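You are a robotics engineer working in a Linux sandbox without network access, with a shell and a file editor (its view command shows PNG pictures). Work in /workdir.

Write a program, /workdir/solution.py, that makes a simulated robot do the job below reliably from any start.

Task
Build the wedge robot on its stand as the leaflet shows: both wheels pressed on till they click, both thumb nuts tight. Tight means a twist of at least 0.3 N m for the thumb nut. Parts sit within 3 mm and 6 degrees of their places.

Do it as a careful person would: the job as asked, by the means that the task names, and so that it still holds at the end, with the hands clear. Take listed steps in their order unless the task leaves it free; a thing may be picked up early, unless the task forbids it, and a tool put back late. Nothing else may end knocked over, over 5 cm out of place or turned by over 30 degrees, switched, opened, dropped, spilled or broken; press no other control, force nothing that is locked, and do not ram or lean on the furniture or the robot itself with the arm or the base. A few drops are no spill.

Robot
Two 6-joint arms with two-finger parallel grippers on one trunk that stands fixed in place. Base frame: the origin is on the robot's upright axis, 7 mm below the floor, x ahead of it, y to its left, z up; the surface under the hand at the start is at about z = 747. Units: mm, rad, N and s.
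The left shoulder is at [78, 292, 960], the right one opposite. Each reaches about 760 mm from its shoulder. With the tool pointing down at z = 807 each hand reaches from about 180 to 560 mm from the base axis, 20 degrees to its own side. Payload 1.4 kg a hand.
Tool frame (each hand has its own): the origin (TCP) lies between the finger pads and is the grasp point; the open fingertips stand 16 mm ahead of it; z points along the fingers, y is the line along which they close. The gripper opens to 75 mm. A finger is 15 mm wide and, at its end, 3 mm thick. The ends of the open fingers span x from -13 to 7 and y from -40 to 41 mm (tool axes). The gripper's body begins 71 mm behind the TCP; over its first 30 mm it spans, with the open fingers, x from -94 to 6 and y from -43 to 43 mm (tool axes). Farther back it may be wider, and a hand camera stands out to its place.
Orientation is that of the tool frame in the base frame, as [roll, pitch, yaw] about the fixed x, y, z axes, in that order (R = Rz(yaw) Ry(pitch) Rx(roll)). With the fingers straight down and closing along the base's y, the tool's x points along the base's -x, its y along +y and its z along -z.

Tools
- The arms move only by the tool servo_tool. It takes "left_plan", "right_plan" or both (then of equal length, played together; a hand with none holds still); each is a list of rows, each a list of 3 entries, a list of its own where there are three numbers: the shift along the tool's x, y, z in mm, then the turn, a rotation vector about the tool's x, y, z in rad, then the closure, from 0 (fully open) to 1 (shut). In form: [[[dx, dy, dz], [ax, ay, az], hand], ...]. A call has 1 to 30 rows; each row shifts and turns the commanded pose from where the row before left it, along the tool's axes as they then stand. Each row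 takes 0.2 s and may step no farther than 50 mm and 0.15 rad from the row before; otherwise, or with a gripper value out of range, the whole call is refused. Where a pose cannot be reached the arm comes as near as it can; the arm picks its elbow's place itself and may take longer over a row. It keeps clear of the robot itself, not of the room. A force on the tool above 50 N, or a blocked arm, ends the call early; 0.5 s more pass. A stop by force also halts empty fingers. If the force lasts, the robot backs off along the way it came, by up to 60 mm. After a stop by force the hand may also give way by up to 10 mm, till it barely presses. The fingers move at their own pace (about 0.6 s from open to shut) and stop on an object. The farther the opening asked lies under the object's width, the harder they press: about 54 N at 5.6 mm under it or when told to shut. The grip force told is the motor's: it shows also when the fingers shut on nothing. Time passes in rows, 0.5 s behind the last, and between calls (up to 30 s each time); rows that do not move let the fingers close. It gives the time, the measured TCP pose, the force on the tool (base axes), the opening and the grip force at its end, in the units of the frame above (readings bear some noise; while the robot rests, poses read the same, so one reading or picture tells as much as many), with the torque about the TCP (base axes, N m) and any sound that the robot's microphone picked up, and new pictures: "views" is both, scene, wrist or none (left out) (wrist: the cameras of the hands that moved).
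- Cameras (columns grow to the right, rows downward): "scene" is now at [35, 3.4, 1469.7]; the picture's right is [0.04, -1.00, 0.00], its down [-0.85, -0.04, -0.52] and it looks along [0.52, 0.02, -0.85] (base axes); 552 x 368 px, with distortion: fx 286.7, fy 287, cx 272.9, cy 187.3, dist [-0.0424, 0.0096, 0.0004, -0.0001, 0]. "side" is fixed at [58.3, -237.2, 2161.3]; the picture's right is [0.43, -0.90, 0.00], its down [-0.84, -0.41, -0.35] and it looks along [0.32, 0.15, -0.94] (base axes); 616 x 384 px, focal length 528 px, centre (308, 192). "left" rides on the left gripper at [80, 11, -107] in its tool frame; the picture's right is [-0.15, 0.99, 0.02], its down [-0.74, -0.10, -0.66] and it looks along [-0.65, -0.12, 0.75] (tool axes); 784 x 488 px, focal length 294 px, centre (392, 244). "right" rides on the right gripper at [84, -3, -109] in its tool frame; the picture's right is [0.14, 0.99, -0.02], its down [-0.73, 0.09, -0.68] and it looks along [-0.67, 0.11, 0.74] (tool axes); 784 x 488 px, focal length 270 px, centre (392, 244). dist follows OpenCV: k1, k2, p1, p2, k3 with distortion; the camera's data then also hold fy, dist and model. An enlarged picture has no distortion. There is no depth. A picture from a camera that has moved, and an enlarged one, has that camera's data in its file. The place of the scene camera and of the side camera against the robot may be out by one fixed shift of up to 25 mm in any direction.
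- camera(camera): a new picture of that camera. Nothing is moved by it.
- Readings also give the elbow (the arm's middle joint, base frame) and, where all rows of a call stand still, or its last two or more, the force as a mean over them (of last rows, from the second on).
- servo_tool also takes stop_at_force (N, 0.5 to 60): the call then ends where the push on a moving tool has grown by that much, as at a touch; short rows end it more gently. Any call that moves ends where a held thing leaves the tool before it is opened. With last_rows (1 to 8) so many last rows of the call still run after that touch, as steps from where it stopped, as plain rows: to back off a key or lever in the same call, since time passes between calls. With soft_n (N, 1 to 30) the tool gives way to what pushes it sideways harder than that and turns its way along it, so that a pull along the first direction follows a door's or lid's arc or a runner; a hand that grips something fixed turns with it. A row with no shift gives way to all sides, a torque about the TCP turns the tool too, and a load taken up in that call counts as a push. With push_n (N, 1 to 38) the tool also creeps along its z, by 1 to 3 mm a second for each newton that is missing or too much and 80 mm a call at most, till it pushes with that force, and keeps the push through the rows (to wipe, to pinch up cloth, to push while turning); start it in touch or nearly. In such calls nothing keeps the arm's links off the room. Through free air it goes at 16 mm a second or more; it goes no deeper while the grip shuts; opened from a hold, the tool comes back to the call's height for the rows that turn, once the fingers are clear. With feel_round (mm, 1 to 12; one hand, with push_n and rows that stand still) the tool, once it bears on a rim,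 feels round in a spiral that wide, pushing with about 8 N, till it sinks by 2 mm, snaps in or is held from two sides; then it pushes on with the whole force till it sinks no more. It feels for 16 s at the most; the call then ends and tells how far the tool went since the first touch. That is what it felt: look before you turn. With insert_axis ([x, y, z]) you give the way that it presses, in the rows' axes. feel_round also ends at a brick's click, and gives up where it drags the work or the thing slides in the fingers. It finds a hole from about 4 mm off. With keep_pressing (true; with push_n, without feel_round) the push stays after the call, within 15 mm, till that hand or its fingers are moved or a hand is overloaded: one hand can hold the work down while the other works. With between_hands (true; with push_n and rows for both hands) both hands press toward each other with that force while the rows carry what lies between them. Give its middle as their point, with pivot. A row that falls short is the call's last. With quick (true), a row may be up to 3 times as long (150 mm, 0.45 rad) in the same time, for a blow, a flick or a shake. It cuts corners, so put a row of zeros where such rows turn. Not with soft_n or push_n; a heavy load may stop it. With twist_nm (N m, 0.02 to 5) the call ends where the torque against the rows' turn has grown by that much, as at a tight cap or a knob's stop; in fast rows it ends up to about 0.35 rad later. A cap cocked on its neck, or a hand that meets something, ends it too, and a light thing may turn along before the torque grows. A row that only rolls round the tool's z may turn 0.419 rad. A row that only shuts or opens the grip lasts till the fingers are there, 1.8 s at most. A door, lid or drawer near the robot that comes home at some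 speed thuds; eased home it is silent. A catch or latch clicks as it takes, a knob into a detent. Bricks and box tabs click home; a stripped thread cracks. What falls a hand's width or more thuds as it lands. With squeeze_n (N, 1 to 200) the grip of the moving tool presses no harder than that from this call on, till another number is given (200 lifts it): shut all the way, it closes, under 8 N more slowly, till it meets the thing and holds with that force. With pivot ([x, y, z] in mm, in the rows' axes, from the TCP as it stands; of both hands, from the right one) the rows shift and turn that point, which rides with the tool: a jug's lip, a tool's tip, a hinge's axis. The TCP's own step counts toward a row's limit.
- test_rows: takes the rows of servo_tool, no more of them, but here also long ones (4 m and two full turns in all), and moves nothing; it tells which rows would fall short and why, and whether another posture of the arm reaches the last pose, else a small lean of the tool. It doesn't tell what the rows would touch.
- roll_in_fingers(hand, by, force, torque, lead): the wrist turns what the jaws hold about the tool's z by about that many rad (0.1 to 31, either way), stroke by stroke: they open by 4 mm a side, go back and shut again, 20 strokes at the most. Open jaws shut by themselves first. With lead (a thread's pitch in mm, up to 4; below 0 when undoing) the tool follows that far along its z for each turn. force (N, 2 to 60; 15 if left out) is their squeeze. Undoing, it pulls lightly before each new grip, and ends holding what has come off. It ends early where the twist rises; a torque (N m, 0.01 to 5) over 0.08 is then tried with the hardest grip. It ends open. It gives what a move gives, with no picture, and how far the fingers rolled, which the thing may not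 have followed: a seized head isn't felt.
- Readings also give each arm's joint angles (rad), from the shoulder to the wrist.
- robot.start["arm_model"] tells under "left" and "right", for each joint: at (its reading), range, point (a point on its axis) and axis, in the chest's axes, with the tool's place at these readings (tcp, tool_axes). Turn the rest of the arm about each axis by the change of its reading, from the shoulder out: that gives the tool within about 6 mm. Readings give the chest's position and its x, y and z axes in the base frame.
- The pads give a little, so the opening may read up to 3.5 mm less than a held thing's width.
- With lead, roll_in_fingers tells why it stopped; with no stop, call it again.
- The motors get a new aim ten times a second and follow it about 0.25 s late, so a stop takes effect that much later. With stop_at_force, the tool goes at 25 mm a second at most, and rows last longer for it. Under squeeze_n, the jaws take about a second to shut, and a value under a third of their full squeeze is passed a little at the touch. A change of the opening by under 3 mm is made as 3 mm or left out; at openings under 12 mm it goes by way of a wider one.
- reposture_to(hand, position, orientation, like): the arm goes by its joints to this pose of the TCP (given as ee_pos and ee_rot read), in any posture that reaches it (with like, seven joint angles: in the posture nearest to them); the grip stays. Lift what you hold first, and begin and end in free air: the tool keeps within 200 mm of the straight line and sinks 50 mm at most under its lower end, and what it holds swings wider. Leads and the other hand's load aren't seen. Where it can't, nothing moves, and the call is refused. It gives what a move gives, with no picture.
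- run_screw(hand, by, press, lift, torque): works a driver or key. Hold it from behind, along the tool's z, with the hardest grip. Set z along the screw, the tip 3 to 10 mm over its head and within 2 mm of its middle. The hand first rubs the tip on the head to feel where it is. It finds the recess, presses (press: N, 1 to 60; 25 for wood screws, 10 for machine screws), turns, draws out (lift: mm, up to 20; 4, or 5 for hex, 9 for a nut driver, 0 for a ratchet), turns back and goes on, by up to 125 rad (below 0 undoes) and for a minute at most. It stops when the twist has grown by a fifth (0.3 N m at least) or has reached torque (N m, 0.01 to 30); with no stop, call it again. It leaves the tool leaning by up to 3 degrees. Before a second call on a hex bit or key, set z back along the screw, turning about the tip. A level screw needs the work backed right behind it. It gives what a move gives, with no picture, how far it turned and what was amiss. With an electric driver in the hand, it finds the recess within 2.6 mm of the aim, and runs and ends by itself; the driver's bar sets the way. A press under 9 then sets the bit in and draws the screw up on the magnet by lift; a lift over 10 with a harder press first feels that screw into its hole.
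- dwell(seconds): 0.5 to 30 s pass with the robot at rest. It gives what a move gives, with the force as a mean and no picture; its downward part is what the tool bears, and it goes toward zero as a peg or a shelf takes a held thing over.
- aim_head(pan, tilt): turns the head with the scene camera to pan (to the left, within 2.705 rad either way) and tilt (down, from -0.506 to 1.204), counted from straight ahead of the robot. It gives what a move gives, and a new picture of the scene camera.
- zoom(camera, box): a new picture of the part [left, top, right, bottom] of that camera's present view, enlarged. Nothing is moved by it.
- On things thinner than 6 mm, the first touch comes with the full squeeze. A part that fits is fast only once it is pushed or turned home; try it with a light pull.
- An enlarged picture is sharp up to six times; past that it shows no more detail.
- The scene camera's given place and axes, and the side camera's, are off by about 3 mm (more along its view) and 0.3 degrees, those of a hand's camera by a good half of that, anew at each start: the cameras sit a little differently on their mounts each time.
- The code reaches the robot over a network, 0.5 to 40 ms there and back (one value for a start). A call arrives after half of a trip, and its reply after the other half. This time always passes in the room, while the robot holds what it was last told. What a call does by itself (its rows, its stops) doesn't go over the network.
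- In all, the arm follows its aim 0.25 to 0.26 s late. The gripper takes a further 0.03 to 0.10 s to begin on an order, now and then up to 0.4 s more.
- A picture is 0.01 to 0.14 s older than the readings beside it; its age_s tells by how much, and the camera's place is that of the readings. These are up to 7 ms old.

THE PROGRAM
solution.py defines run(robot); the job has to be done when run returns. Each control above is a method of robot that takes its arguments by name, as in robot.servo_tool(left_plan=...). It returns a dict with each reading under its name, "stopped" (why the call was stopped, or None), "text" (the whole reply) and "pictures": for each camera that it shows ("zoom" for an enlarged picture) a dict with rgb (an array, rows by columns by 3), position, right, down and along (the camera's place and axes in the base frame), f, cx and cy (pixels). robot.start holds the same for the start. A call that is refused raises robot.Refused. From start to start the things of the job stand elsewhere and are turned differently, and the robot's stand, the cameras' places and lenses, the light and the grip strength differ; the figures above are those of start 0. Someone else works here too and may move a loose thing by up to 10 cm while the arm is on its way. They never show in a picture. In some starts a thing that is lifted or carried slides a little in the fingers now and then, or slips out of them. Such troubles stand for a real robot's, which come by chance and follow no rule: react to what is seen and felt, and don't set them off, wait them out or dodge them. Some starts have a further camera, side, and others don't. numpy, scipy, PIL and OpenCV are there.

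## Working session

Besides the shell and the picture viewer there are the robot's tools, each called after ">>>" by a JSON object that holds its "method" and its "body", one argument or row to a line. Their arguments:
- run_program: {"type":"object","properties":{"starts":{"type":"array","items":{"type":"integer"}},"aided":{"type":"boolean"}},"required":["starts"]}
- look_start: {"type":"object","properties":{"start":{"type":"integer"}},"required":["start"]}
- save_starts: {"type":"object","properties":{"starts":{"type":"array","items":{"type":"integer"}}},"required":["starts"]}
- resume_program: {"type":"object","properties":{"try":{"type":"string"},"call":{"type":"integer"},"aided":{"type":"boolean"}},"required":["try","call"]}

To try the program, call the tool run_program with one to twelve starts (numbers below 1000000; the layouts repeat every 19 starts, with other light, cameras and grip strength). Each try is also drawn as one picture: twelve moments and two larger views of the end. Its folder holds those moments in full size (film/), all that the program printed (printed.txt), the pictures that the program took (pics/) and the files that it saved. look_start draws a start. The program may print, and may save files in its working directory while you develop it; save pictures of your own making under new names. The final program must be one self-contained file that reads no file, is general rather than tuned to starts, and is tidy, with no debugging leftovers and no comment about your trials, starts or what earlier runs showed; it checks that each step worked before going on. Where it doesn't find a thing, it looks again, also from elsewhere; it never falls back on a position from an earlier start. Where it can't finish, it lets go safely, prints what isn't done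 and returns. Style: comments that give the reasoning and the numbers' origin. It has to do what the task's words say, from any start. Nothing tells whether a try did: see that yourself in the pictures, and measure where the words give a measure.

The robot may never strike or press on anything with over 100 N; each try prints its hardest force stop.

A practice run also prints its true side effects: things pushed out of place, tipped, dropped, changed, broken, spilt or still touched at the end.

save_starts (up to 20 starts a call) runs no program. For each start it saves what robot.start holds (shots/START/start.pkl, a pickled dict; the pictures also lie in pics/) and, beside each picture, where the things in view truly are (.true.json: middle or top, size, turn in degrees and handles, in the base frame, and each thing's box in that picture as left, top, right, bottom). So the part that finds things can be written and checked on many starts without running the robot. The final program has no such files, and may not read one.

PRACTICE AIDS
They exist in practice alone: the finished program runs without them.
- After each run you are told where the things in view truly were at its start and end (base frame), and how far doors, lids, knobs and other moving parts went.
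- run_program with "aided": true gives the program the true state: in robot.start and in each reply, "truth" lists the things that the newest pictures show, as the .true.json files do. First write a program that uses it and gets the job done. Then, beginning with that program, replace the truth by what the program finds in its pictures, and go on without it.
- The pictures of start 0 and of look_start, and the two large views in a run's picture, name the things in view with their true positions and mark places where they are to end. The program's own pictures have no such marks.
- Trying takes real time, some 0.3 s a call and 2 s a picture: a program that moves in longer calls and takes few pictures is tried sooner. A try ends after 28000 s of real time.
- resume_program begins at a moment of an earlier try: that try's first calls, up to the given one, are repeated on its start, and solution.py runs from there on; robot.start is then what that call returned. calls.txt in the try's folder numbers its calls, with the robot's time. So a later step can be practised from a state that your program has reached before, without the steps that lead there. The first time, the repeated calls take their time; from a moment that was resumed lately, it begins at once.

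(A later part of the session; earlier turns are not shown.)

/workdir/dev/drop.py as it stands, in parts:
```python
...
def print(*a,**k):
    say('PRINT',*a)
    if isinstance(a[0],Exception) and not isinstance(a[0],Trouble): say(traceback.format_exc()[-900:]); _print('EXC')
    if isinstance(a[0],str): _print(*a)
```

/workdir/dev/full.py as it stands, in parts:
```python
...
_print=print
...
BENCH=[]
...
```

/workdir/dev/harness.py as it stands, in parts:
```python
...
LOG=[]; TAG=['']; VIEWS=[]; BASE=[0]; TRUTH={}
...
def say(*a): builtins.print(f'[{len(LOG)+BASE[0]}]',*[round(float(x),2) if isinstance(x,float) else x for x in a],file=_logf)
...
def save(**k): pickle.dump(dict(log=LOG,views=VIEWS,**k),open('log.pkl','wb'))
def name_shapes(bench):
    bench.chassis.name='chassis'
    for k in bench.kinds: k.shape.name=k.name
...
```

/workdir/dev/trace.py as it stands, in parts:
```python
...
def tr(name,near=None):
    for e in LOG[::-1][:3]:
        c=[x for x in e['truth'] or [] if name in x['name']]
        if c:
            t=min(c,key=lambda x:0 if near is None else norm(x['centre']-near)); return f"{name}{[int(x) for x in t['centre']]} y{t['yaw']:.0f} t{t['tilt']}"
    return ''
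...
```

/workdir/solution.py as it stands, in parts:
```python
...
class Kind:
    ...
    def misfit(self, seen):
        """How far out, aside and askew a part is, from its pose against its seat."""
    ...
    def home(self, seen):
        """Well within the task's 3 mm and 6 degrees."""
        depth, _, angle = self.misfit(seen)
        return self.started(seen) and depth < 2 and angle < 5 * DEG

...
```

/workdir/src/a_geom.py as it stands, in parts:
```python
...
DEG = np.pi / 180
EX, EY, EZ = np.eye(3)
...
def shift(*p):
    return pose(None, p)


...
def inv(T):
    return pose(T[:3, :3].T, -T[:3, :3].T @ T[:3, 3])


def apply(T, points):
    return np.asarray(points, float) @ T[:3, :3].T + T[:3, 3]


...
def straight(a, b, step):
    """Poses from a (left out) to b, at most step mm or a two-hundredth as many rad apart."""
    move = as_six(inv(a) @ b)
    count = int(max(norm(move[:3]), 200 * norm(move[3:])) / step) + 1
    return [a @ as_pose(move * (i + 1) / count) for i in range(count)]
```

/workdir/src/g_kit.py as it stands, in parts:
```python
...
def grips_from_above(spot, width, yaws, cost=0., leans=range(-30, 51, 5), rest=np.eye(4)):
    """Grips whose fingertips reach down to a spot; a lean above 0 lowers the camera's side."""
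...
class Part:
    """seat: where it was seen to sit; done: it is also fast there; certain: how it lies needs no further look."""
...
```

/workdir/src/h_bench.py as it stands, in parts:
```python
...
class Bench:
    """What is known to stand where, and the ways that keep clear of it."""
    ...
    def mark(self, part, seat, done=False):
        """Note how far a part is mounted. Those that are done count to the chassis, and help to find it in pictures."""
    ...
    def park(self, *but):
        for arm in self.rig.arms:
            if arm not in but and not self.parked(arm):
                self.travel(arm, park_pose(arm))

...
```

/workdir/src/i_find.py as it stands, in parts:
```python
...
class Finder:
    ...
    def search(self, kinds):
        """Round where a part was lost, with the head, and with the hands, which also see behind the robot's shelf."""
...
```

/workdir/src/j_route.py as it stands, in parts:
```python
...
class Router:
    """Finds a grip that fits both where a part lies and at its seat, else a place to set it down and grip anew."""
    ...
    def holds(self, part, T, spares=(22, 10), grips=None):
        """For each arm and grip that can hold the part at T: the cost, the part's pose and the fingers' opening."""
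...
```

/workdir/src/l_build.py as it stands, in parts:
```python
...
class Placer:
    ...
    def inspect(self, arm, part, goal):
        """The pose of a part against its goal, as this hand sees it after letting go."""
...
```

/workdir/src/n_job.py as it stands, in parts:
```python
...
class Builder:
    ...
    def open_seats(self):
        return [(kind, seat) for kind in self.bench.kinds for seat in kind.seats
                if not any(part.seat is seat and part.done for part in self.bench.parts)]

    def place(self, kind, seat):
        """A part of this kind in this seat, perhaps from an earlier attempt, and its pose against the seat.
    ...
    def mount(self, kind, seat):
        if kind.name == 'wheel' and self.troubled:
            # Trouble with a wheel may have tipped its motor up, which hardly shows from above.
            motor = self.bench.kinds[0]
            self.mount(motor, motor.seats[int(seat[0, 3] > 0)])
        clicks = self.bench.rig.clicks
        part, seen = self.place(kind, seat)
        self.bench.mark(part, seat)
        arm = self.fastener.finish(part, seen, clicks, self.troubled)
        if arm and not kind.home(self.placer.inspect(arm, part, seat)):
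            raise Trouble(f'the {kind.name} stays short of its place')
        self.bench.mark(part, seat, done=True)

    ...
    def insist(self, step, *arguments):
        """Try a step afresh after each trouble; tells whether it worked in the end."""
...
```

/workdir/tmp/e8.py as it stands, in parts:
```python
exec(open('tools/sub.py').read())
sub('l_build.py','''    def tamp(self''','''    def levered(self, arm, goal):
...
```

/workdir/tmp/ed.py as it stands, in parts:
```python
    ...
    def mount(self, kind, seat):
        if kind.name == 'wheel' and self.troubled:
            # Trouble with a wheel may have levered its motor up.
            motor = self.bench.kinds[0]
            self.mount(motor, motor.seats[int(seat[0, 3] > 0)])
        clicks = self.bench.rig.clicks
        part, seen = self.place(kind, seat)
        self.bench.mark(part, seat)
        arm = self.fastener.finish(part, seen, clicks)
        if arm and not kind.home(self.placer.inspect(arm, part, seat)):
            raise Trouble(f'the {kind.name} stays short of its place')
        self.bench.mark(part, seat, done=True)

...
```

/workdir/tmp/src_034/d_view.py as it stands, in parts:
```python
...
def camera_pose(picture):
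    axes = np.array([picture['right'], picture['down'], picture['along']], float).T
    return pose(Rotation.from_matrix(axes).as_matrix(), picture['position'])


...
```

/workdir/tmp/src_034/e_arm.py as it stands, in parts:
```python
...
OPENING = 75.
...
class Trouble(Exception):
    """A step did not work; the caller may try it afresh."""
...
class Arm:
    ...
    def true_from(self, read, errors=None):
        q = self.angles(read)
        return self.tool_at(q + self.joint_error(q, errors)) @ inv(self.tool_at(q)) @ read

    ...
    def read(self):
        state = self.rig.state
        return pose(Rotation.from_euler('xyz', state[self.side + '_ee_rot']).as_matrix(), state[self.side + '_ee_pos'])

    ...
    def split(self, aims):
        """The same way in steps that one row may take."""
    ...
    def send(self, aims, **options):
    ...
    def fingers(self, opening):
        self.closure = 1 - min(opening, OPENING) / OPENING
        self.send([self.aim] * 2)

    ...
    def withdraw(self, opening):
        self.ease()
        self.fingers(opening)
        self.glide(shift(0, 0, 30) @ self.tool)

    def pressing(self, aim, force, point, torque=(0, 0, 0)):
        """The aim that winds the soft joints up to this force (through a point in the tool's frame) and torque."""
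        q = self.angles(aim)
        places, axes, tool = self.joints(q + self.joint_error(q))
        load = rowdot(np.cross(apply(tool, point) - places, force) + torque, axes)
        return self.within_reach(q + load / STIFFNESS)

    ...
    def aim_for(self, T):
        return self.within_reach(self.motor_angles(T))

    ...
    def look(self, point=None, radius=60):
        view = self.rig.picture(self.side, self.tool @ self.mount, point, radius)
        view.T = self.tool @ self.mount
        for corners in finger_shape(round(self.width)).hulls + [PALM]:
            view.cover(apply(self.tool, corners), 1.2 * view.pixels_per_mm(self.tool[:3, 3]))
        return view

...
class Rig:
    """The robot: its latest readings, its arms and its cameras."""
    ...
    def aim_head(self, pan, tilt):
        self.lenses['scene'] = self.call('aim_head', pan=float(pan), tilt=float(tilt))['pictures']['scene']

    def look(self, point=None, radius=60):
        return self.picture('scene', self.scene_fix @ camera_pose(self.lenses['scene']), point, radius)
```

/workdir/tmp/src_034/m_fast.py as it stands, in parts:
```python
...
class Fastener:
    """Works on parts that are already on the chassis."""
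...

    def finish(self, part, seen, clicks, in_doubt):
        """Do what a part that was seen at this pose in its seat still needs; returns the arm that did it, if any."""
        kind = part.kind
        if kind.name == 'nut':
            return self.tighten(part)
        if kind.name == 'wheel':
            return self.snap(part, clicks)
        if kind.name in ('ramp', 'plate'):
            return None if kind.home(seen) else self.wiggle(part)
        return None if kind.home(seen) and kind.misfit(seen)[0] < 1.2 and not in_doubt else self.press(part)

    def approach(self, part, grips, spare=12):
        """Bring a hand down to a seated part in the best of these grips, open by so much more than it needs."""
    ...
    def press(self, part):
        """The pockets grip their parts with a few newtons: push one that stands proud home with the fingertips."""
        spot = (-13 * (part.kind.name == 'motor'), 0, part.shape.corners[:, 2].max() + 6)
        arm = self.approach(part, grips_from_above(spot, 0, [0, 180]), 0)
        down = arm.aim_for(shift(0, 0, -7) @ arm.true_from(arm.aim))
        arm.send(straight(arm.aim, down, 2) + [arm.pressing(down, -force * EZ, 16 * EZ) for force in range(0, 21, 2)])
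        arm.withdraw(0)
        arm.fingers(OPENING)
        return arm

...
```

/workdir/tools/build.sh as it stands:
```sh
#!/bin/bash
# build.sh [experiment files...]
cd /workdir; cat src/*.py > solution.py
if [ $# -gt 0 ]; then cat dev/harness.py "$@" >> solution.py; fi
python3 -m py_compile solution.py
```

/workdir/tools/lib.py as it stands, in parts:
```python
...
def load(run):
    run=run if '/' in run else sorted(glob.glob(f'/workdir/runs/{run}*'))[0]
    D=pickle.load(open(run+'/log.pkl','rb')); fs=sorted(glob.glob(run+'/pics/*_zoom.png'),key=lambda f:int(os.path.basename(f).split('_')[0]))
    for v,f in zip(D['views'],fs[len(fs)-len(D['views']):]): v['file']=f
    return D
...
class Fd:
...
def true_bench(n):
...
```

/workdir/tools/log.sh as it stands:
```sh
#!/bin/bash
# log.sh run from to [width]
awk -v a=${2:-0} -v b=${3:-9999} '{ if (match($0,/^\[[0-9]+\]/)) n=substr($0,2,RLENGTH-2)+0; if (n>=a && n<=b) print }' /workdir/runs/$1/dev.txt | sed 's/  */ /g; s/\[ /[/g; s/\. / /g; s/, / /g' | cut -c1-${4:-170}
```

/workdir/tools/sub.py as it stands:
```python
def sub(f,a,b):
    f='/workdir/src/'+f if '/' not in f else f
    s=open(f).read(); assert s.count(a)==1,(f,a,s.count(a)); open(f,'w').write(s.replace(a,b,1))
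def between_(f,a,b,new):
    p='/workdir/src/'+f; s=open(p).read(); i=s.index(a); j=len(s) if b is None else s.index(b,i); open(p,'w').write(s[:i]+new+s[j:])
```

```bash
cd /workdir && cat > dev/back.py <<'E'
def back(robot,name,call):
    D=pickle.load(open(f'/workdir/runs/{name}/log.pkl','rb')); BASE[0]=call
    class F: start=D['start']
    rig=Rig(F); rig.robot=robot; rig.aim_head(0,1.05)
    for a,d in zip(rig.arms,D['arms']): a.__dict__.update(d); a.aim=a.read; a.closure=1-min(a.width,75)/75
    v=[v for v in D['views'] if v['camera']=='scene' and v['n']>50][0]
    rig.scene_fix=v['T']@inv(camera_pose(rig.lenses['scene']))
    b=Bench(rig,D['scale'],D['place']); name_shapes(b); BENCH.append(b)
    return D,b
E
cat > dev/press_exp.py <<'E'
def run(robot):
    try:
        D,b=back(robot,'046_start447',81)
        k=b.kinds[0]; P=Part(k,b.place@k.seats[0]); P.certain=True; b.parts.append(P); b.mark(P,k.seats[0])
        Fastener.on_board=lambda s: np.eye(4)
        B=Builder(b); f=B.fastener
        for x,top in PLAN:
            spot=(x,0,P.shape.corners[:,2].max()+6)
            arm=f.approach(P,grips_from_above(spot,0,[0,180]),0)
            down=arm.aim_for(shift(0,0,-7)@arm.true_from(arm.aim))
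            arm.send(straight(arm.aim,down,2)); lo=0
            for hi in top:
                arm.send([arm.pressing(down,-force*EZ,16*EZ) for force in range(lo,hi+1,2)]); lo=hi
                F=arm.force; arm.look(P.middle,60)
                say(x,hi,'tip',apply(inv(b.place)@arm.tool,16.3*EZ).round(1),F,[(t['centre'],t['tilt'],t['foot_top_z']) for t in LOG[-1]['truth'] if 'motor' in t['name'] and t['centre'][1]>0],tr('chassis'))
            arm.withdraw(0); arm.fingers(OPENING); B.placer.inspect(arm,P,P.seat)
    except (Exception,Halt): say(traceback.format_exc()[-700:]); _print('CRASH',traceback.format_exc()[-200:])
    finally: save(scale=D['scale'],place=b.place)
PLAN=[(-21,(14,20,26,32)),(-32,(14,20,26,32)),(-13,(20,))]
E
tools/build.sh dev/trace.py dev/full.py dev/back.py dev/press_exp.py
```

```text
(no output)
```

>>> {"method": "resume_program", "body": {
  "try": "046_start447",
  "call": 81,
  "aided": true
}}

```text
start 447: the program ran to its end; ended at 253 s after 55 calls; force stops 0; side effects: none; picture: runs/047_start447/film.png
truly, at the start (base frame, mm): gear motor middle [417.0, 190.0, 769.0], turned -13.0 degrees; gear motor middle [400.0, -130.0, 769.0], turned -63.0 degrees; battery pack middle [309.0, 161.0, 768.0], turned -47.0 degrees; radio receiver middle [233.0, 51.0, 764.0], turned 175.0 degrees; front ramp middle [512.0, 286.0, 774.0], turned 68.0 degrees; top plate middle [445.0, -301.0, 768.0], turned 66.0 degrees; robot wheel middle [327.0, 212.0, 781.0], turned -81.0 degrees; robot wheel middle [297.0, -160.0, 781.0], turned 120.0 degrees; thumb nut middle [245.0, -357.0, 757.0], turned -160.0 degrees; thumb nut middle [289.0, -32.0, 765.0], turned -118.0 degrees; robot chassis middle [413.0, 28.0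, 798.0], turned -94.0 degrees; wedge work board middle [403.0, 29.0, 767.0], turned -94.0 degrees
truly, at the end (base frame, mm): gear motor middle [450.0, 77.0, 792.0], turned -7.0 degrees; gear motor middle [400.0, -130.0, 769.0], turned -63.0 degrees; battery pack middle [309.0, 161.0, 768.0], turned -47.0 degrees; radio receiver middle [233.0, 51.0, 763.0], turned 176.0 degrees; front ramp middle [512.0, 286.0, 774.0], turned 68.0 degrees; top plate middle [445.0, -301.0, 768.0], turned 66.0 degrees; robot wheel middle [327.0, 212.0, 781.0], turned -81.0 degrees; robot wheel middle [297.0, -160.0, 781.0], turned 120.0 degrees; thumb nut middle [245.0, -357.0, 757.0], turned -160.0 degrees; thumb nut middle [289.0, -32.0, 765.0], turned -118.0 degrees; robot chassis middle [413.0, 28.0, 798.0], turned -94.0 degrees; wedge work board middle [403.0, 29.0, 767.0], turned -94.0 degrees; wedge robot leaflet middle [742.0, 18.0, 882.0], turned -89.0 degrees
```

```bash
cd /workdir && tools/log.sh $(ls runs | tail -1) 0 999 220
```

```text
[84] inspect [0.1 0.2 3.1 -0.8 0.1 0.2] moto 0.84/196 chas 0.81/1751 motor[450 77 796] y140 t91 chassis[413 28 798] y-94 t0
[90] -21 14 tip [-41.5 32.2 25.3] [0.7 -2.2 14 ] [([450.0 77.0 793.0] 93 [780.0 806.0])] chassis[413 28 798] y-94 t0
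[92] -21 20 tip [-42.2 33 22.8] [-0.4 -1.3 18.4] [([450.0 77.0 792.0] 91 [781.0 804.0])] chassis[413 28 798] y-94 t0
[94] -21 26 tip [-41.8 32.6 21.2] [-1.8 0.4 24.4] [([450.0 77.0 792.0] 90 [781.0 803.0])] chassis[413 28 798] y-94 t0
[96] -21 32 tip [-42.5 29.7 16.5] [-0.7 -0.3 29.2] [([450.0 77.0 792.0] 90 [781.0 803.0])] chassis[413 28 798] y-94 t0
[101] inspect [-0.3 0.3 -0.5 -0.6 -0.6 0.2] moto 0.86/198 chas 0.80/1829 motor[450 77 792] y-87 t90 chassis[413 28 798] y-94 t0
[103] inspect [-0.5 0.2 -0.8 -0.5 -0.9 0 ] moto 0.80/197 chas 0.79/1841 motor[450 77 792] y-87 t90 chassis[413 28 798] y-94 t0
[112] -32 14 tip [-31.3 31.8 23.3] [0.5 0.4 12.5] [([450.0 77.0 792.0] 90 [781.0 803.0])] chassis[413 28 798] y-94 t0
[114] -32 20 tip [-31.4 31.3 21.9] [-1.7 0.3 17 ] [([450.0 77.0 792.0] 90 [781.0 803.0])] chassis[413 28 798] y-94 t0
[116] -32 26 tip [-32.2 30.1 19.7] [-0.4 -0.9 23.6] [([450.0 77.0 792.0] 90 [781.0 803.0])] chassis[413 28 798] y-94 t0
[118] -32 32 tip [-32.4 28.3 15.4] [0.4 -0.1 29.3] [([450.0 77.0 792.0] 90 [781.0 803.0])] chassis[413 28 798] y-94 t0
[123] inspect [-0.4 0.3 -0.6 -0.3 -1.1 0.1] moto 0.83/194 chas 0.79/1856 motor[450 77 792] y-94 t90 chassis[413 28 798] y-94 t0
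[125] inspect [-0.3 0.2 -0.4 -0.2 -1.1 0.1] moto 0.89/165 chas 0.79/1658 motor[450 77 792] y-94 t90 chassis[413 28 798] y-94 t0
[131] -13 20 tip [-50.9 32.4 21.7] [1.2 -0.8 19.7] [([450.0 77.0 792.0] 90 [781.0 803.0])] chassis[413 28 798] y-94 t0
[136] inspect [0.1 0.1 0.4 -0.2 -1.4 0 ] moto 0.86/197 chas 0.76/1751 motor[450 77 792] y-7 t90 chassis[413 28 798] y-94 t0
```

```bash
cd /workdir && python3 - <<'E'
exec(open('tools/sub.py').read())
sub('src/m_fast.py', '''        """The pockets grip their parts with a few newtons: push one that stands proud home with the fingertips."""
        spot = (-13 * (part.kind.name == 'motor'), 0, part.shape.corners[:, 2].max() + 6)
        arm = self.approach(part, grips_from_above(spot, 0, [0, 180]), 0)
        down = arm.aim_for(shift(0, 0, -7) @ arm.true_from(arm.aim))
        arm.send(straight(arm.aim, down, 2) + [arm.pressing(down, -force * EZ, 16 * EZ) for force in range(0, 21, 2)])
''', '''        """The pockets grip their parts with up to 25 N: push one that stands proud home with the fingertips."""
        spot = (part.shape.corners[:, 2].max() + 6) * EZ
        if part.kind.name == 'motor':
            # A tight pocket lets it seesaw about its body's middle, so the push goes there or toward the higher end.
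            spot[0] = -22 + np.clip(300 * (inv(self.bench.place @ part.seat) @ part.T)[2, 0], -9, 9)
        arm = self.approach(part, grips_from_above(spot, 0, [0, 180]), 0)
        down = arm.aim_for(shift(0, 0, -7) @ arm.true_from(arm.aim))
        arm.send(straight(arm.aim, down, 2) + [arm.pressing(down, -force * EZ, 16 * EZ) for force in range(0, 27, 2)])
''')
E
awk 'length>120' src/*.py
cat > dev/press_exp.py <<'E'
def run(robot):
    try:
        D,b=back(robot,'046_start447',108)
        k=b.kinds[0]; P=Part(k,b.place@k.seats[0]); P.certain=True; b.parts.append(P); b.mark(P,k.seats[0])
        B=Builder(b); B.fetcher.finder.search(b.kinds); B.troubled=True; first=[1]
        def step(*job):
            if first: first.pop(); raise Trouble('start')
            B.mount(*job)
        for job in B.open_seats()[:6]: say('JOB',B.insist(step,*job))
        b.park()
    except (Exception,Halt): say(traceback.format_exc()[-700:]); _print('CRASH',traceback.format_exc()[-200:])
    finally: save(scale=D['scale'],place=b.place)
LIMIT[:]=[420,3000]
E
tools/build.sh dev/trace.py dev/full.py dev/back.py dev/press_exp.py
```

```text
(no output)
```

>>> {"method": "resume_program", "body": {
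  "try": "046_start447",
  "call": 108,
  "aided": true
}}

```text
start 447: the program ran to its end; ended at 706 s after 219 calls; force stops 0; side effects: none; picture: runs/048_start447/film.png
truly, at the start (base frame, mm): gear motor middle [417.0, 190.0, 769.0], turned -13.0 degrees; gear motor middle [400.0, -130.0, 769.0], turned -63.0 degrees; battery pack middle [309.0, 161.0, 768.0], turned -47.0 degrees; radio receiver middle [233.0, 51.0, 764.0], turned 175.0 degrees; front ramp middle [512.0, 286.0, 774.0], turned 68.0 degrees; top plate middle [445.0, -301.0, 768.0], turned 66.0 degrees; robot wheel middle [327.0, 212.0, 781.0], turned -81.0 degrees; robot wheel middle [297.0, -160.0, 781.0], turned 120.0 degrees; thumb nut middle [245.0, -357.0, 757.0], turned -160.0 degrees; thumb nut middle [289.0, -32.0, 765.0], turned -118.0 degrees; robot chassis middle [413.0, 28.0, 798.0], turned -94.0 degrees; wedge work board middle [403.0, 29.0, 767.0], turned -94.0 degrees
truly, at the end (base frame, mm): gear motor middle [450.0, 77.0, 792.0], turned -2.0 degrees; gear motor middle [443.0, -25.0, 792.0], turned 180.0 degrees; battery pack middle [399.0, 51.0, 792.0], turned -94.0 degrees; radio receiver middle [395.0, -10.0, 791.0], turned -94.0 degrees; front ramp middle [512.0, 286.0, 774.0], turned 68.0 degrees; top plate middle [445.0, -301.0, 768.0], turned 66.0 degrees; robot wheel middle [452.0, 104.0, 792.0], turned -4.0 degrees; robot wheel middle [441.0, -52.0, 792.0], turned -4.0 degrees; thumb nut middle [245.0, -357.0, 757.0], turned -160.0 degrees; thumb nut middle [289.0, -32.0, 765.0], turned -118.0 degrees
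start
```

```bash
cd /workdir && tools/log.sh $(ls runs | tail -1) 0 999 130 | grep -v "identify\|add \|clings\|next_move\|take\|check"
```

```text
[113] on_board [-1.3 9.8 19.9 0.3 0 0 ] board [394.2 32.6 760.7 -0.3 0.2 -93.7] chas 0.85/2470 chas 0.63/2856 plate[445 -301 768] 
[129] PRINT start
[131] visit motor@[441 82 795.] left [446 93 851.]
[132] inspect [-0.1 -0.2 2 -0 0.9 -1.1] moto 0.73/207 chas 0.72/1111 motor[450 77 795] y109 t93 chassis[413 28 798] y-94 t0
[134] inspect [-0.6 -0.4 1.4 0.4 1 -1.1] moto 0.80/194 chas 0.80/1827 motor[450 77 795] y109 t93 chassis[413 28 798] y-94 t0
[142] press left
[143] inspect [-0.2 0.2 -1 -0 -0.1 -0.2] moto 0.83/203 chas 0.79/1782 motor[450 77 792] y-100 t90 chassis[413 28 798] y-94 t0
[143] mount ed motor t=99
[143] JOB True
[157] gauge [-3.5 4.7 43.9 -0.1 0.3 -0.5] moto 0.86/140 chas 0.83/1627 F[1 -1 -1.] motor[448 -23 837] y41 t90 chassis[413 28 798] 
[159] gauge [-3.1 3.9 26.1 0.1 -0.4 -0.5] moto 0.73/139 chas 0.85/1536 F[3 2 -1.] motor[447 -23 819] y-106 t89 chassis[413 28 798]
[163] gauge [-0.5 -0 3.8 0.1 -0.2 -0.1] moto 0.84/112 chas 0.85/1378 F[2 1 0.] motor[442 -25 797] y-136 t90 chassis[413 28 798] y-
[165] gauge [-0.5 -0 2.9 0.3 0.4 -0.1] moto 0.81/111 chas 0.84/1334 F[2 1 10.] motor[443 -25 796] y89 t90 chassis[413 28 798] y-94
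[171] inspect [-0.9 0 2.2 -0.5 0.5 -0 ] moto 0.83/184 chas 0.83/1590 motor[443 -25 796] y96 t90 chassis[413 28 798] y-94 t0
[173] inspect [-0.8 0 2.3 -0.7 0.2 0 ] moto 0.83/190 chas 0.83/1858 motor[443 -25 796] y96 t90 chassis[413 28 798] y-94 t0
[183] press right
[184] inspect [-0.4 0.4 -0.8 -0.7 -0.3 0.6] moto 0.92/179 chas 0.82/2016 motor[443 -25 792] y-114 t90 chassis[413 28 798] y-94 t0
[184] mount ed motor t=210
[184] JOB True
[188] visit wheel@[289 -155 780.] left [324 -127 809.]
[201] gauge [27.8 1.1 4.6 -0 0.2 0.5] whee 1.00/201 chas 0.80/1074 F[-0 -1 -0.] wheel[451 132 796] y-3 t90 chassis[413 28 798] y-9
[203] gauge [17 1.1 -1.7 0.3 0.5 0.2] whee 0.98/190 chas 0.81/1123 F[0 0 -1.] wheel[451 121 790] y-4 t90 chassis[413 28 798] y-94 
[206] gauge [3.6 0.4 0.5 -0.1 1.1 0.3] whee 0.95/107 chas 0.85/1214 F[0 0 -1.] wheel[452 107 792] y-3 t90 chassis[413 27 798] y-94
[209] gauge [1.2 0 -0 0 -0.3 -0.1] whee 0.99/89 chas 0.86/1208 F[2 2 1.] wheel[452 105 792] y-9 t89 chassis[413 27 798] y-94 t0
[215] inspect [1.9 -0.1 -0 -0.4 -1 0.1] whee 0.73/173 chas 0.86/1420 wheel[452 105 792] y-4 t90 chassis[413 27 798] y-94 t0
[217] inspect [2 0.3 0.1 -0.5 -1.2 0.7] whee 0.89/55 chas 0.75/1700 wheel[452 105 792] y-4 t90 chassis[413 27 798] y-94 t0
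[220] TEXT heard: snap
[224] snap left
[225] inspect [0.6 0.7 0.7 -0.4 -1.1 0.5] whee 0.83/53 chas 0.71/1613 wheel[451 104 792] y-4 t90 chassis[413 27 798] y-94 t0
[225] mount ed wheel t=338
[225] JOB True
[237] gauge [25 -4.2 -0 -0.3 0.5 -0.7] whee 0.99/215 chas 0.81/955 F[-1 2 0.] wheel[435 -78 791] y-5 t90 chassis[413 27 798] y-94 
[239] gauge [15.6 0.4 -1.4 -0.5 0.1 0.1] whee 0.97/200 chas 0.82/1036 F[-1 2 -0.] wheel[440 -69 791] y-5 t89 chassis[413 27 798] y
[242] gauge [1.7 -0 -1.2 0.3 1 0.6] whee 1.00/74 chas 0.83/1154 F[-0 1 1.] wheel[440 -54 792] y-3 t90 chassis[413 28 798] y-94 t0
[245] gauge [1.9 -0.4 -0.9 0.4 -0.7 -0.3] whee 1.00/76 chas 0.86/1184 F[-1 -1 0.] wheel[441 -53 792] y-6 t89 chassis[413 28 798] y
[251] inspect [1.5 0 -0.6 15 -0.2 -0.2] whee 0.86/121 chas 0.81/1348 wheel[441 -53 792] y-5 t90 chassis[413 28 798] y-94 t0
[253] inspect [1.3 -0.4 0.4 15.5 -0.6 -0.3] whee 1.00/120 chas 0.71/1643 wheel[441 -53 792] y-5 t90 chassis[413 28 798] y-94 t0
[257] TEXT heard: snap
[261] snap left
[262] inspect [0.1 0 0.3 15.4 -0.2 -0.2] whee 0.74/142 chas 0.70/1557 wheel[441 -52 792] y-4 t90 chassis[413 28 798] y-94 t0
[262] mount ed wheel t=451
[262] JOB True
[262] odd_holds 4
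[278] set_down 
[291] gauge [-0.8 1.3 23.7 0.2 -0.6 -0.1] rece 0.85/101 chas 0.83/1615 F[3 -2 0.] receiver[397 -8 815] y-94 t1 chassis[413 29 798]
[293] gauge [-1.3 0.6 12.5 1.2 0.2 0.2] rece 0.92/97 chas 0.84/1557 F[-0 0 -0.] receiver[395 -8 803] y-94 t1 chassis[413 29 798] y
[296] gauge [0.6 -0.2 0.2 -0.7 -0.5 -0 ] rece 0.92/72 chas 0.84/1466 F[0 -1 1.] receiver[395 -9 792] y-94 t1 chassis[413 28 798] y
[298] gauge [0.5 0.1 -0.2 -0.5 0 0 ] rece 0.98/58 chas 0.84/1474 F[1 -2 12.] receiver[395 -9 791] y-94 t0 chassis[413 28 798] y-94
[304] inspect [1.7 -0.2 -1.6 -1.3 -0.4 -0.2] rece 0.91/137 chas 0.82/1648 receiver[395 -10 791] y-94 t0 chassis[413 28 798] y-94 t
[304] mount ed receiver t=562
[304] JOB True
[312] gauge [-0.2 -0 25.7 0.4 0.5 0.6] batt 0.99/202 chas 0.79/1750 F[-0 0 -0.] battery[399 51 817] y-93 t1 chassis[413 28 798] y-
[314] gauge [-0.4 1.8 7.3 0.7 0.2 -0 ] batt 0.85/201 chas 0.74/1644 F[1 -1 -1.] battery[397 51 799] y-94 t1 chassis[413 28 798] y-
[317] gauge [-0.2 0.1 2.8 -0.1 0.1 -0.1] batt 0.93/172 chas 0.74/1609 F[1 -1 1.] battery[399 51 795] y-94 t0 chassis[413 28 798] y
[319] gauge [-0.1 0.1 -0.3 -0.1 -0.1 0.1] batt 0.93/171 chas 0.73/1573 F[-1 -1 10.] battery[399 51 792] y-94 t0 chassis[413 28 798
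[325] inspect [0 0 0.2 0 0.2 -179.9] batt 0.94/244 chas 0.73/1826 battery[399 51 792] y-94 t0 chassis[413 28 798] y-94 t0
[325] mount ed battery t=636
[325] JOB True
```

```bash
cd /workdir && cat > tmp/st.py <<'E'
import re,glob,collections
import numpy as np
R=collections.defaultdict(list)
for f in sorted(glob.glob('/workdir/runs/0[2-4]*/dev.txt')):
    L=open(f).read().split('\n')
    for i,l in enumerate(L):
        m=re.search(r'mount ed (motor|receiver|battery)',l)
        if m and 'inspect' in L[i-1]:
            v=[float(x) for x in re.search(r'inspect \[(.*?)\]',L[i-1]).group(1).split()]
            t=re.search(m.group(1)+r'\[\S+ \S+ (\d+)\].*chassis\[\S+ \S+ (\d+)\]',L[i-1])
            R[m.group(1),'press' in L[i-2]].append((v[2],int(t.group(1))-int(t.group(2)) if t else np.nan))
    n=sum('stays short' in l for l in L)
    if n: print(f.split('/')[-2],[l.split('the ')[1].split()[0] for l in L if 'stays short' in l])
for k,v in R.items():
    v=np.array(v); print(k,len(v),np.percentile(v[:,0],[0,10,50,90,100]).round(1),collections.Counter(v[~np.isnan(v[:,1]),1].astype(int).tolist()))
E
python3 tmp/st.py; cat > tmp/reach.py <<'E'
exec(open('/workdir/tools/lib.py').read())
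for n in range(19):
    b=true_bench(n); r=Router(b,Fd()); out=[]
    for k in b.kinds[:4]:
        for s in k.seats:
            p=[p for p in b.parts if p.kind is k and p.seat is None]
            if p: p=p[0]
            else: p=Part(k,s); b.parts.append(p)
            p.T=b.place@s; b.mark(p,s)
            if k.name!='wheel':
                for x in ((-31,-22,-13) if k.name=='motor' else (0,)):
                    h=r.holds(p,p.T,[0],grips_from_above((x,0,p.shape.corners[:,2].max()+6),0,[0,180]))
                    if not h: out.append('NONE'); continue
                    a,g=min(h,key=lambda key:h[key][0]+key[1].cost); out.append(f'{a.side[0]}{np.arcsin(-g.T[2,0])/DEG:.0f}')
                out.append('|')
            b.mark(p,s,True)
    print(n,*out)
E
python3 tmp/reach.py
```

```text
025_start8 ['motor']
035_start5 ['motor']
046_start447 ['motor', 'motor', 'motor']
('motor', False) 29 [-2.9 -1.2 -0.7 -0.1  1.4] Counter({-6: 20, -7: 5, -5: 2, -2: 1, -3: 1})
('receiver', False) 11 [-2.2 -1.6 -0.6  0.   0.1] Counter({-7: 7, -8: 4})
('battery', False) 10 [-0.6 -0.3  0.2  1.   1. ] Counter({-6: 8, -7: 2})
('battery', True) 6 [-0.5 -0.1  0.5  0.9  0.9] Counter({-6: 3, -7: 3})
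('motor', True) 33 [-1.  -0.8 -0.3  0.6  1.7] Counter({-6: 27, -7: 4, -5: 2})
('receiver', True) 5 [-1.  -1.  -0.9  0.4  0.8] Counter({-8: 3, -7: 2})
0 r-10 l25 l20 | r-5 r-5 r-10 | r5 | r10 |
1 r5 r5 r10 | r5 r-0 r5 | r-0 | r5 |
2 r5 r5 r10 | r5 r5 r5 | r-0 | r5 |
3 r-0 r-0 r-0 | r-0 r-0 r5 | r-0 | r-0 |
4 l10 l10 l10 | r10 r10 r10 | r5 | l5 |
5 l5 l5 l5 | r5 r5 r5 | r5 | l5 |
6 l20 l20 l20 | r-10 r-10 r-10 | r10 | l10 |
7 r5 l5 l5 | r5 r5 r5 | r-0 | r5 |
8 r5 r5 r10 | r5 r-0 r5 | r-0 | r5 |
9 l10 l10 l10 | r-15 r-15 r-15 | r5 | l10 |
10 l5 l5 l5 | r10 r10 r10 | r5 | l5 |
11 r20 r20 r25 | r10 r10 r10 | r5 | r5 |
12 l5 l5 l5 | l10 r10 r10 | r5 | l5 |
13 l5 l5 l5 | l5 l10 l10 | l5 | l5 |
14 l15 l15 l10 | l25 l30 l30 | r-0 | r-0 |
15 l5 l5 l5 | r5 r5 r5 | r-0 | l5 |
16 r5 r5 l10 | r5 r-0 r5 | r-0 | r5 |
17 r5 r5 r-0 | r5 r-0 r5 | r-0 | r-0 |
18 l10 l5 l5 | r5 r5 r5 | r5 | l5 |
```

```bash
cd /workdir && python3 - <<'E'
exec(open('tools/sub.py').read())
sub('src/m_fast.py', "def finish(self, part, seen, clicks, in_doubt):", "def finish(self, part, seen, clicks):")
sub('src/m_fast.py', """        return None if kind.home(seen) and kind.misfit(seen)[0] < 1.2 and not in_doubt else self.press(part)
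""", """        # From above, a small part that is 3 mm proud of its pocket can look seated.
        return self.press(part)
""")
sub('src/m_fast.py', "with up to 25 N: push one that stands proud home with the fingertips.", "with up to 25 N, so the shut fingertips push them home.")
sub('src/n_job.py', "finish(part, seen, clicks, self.troubled)", "finish(part, seen, clicks)")
E
awk 'length>120' src/*.py; grep -n "troubled\|in_doubt" src/*.py; tools/build.sh && cp solution.py tmp/clean_049.py; tail -3 solution.py; python3 -c "print([(n,n%19) for n in range(500,512)])"
```

```text
src/n_job.py:15:        self.troubled = False
src/n_job.py:42:        if kind.name == 'wheel' and self.troubled:
src/n_job.py:87:            self.troubled = attempt > 0
    builder.build()
    left = [kind.name for kind, _ in builder.open_seats()]
    print(f"Not done: {', '.join(left)}." if left else 'The wedge robot is built.')
[(500, 6), (501, 7), (502, 8), (503, 9), (504, 10), (505, 11), (506, 12), (507, 13), (508, 14), (509, 15), (510, 16), (511, 17)]
```

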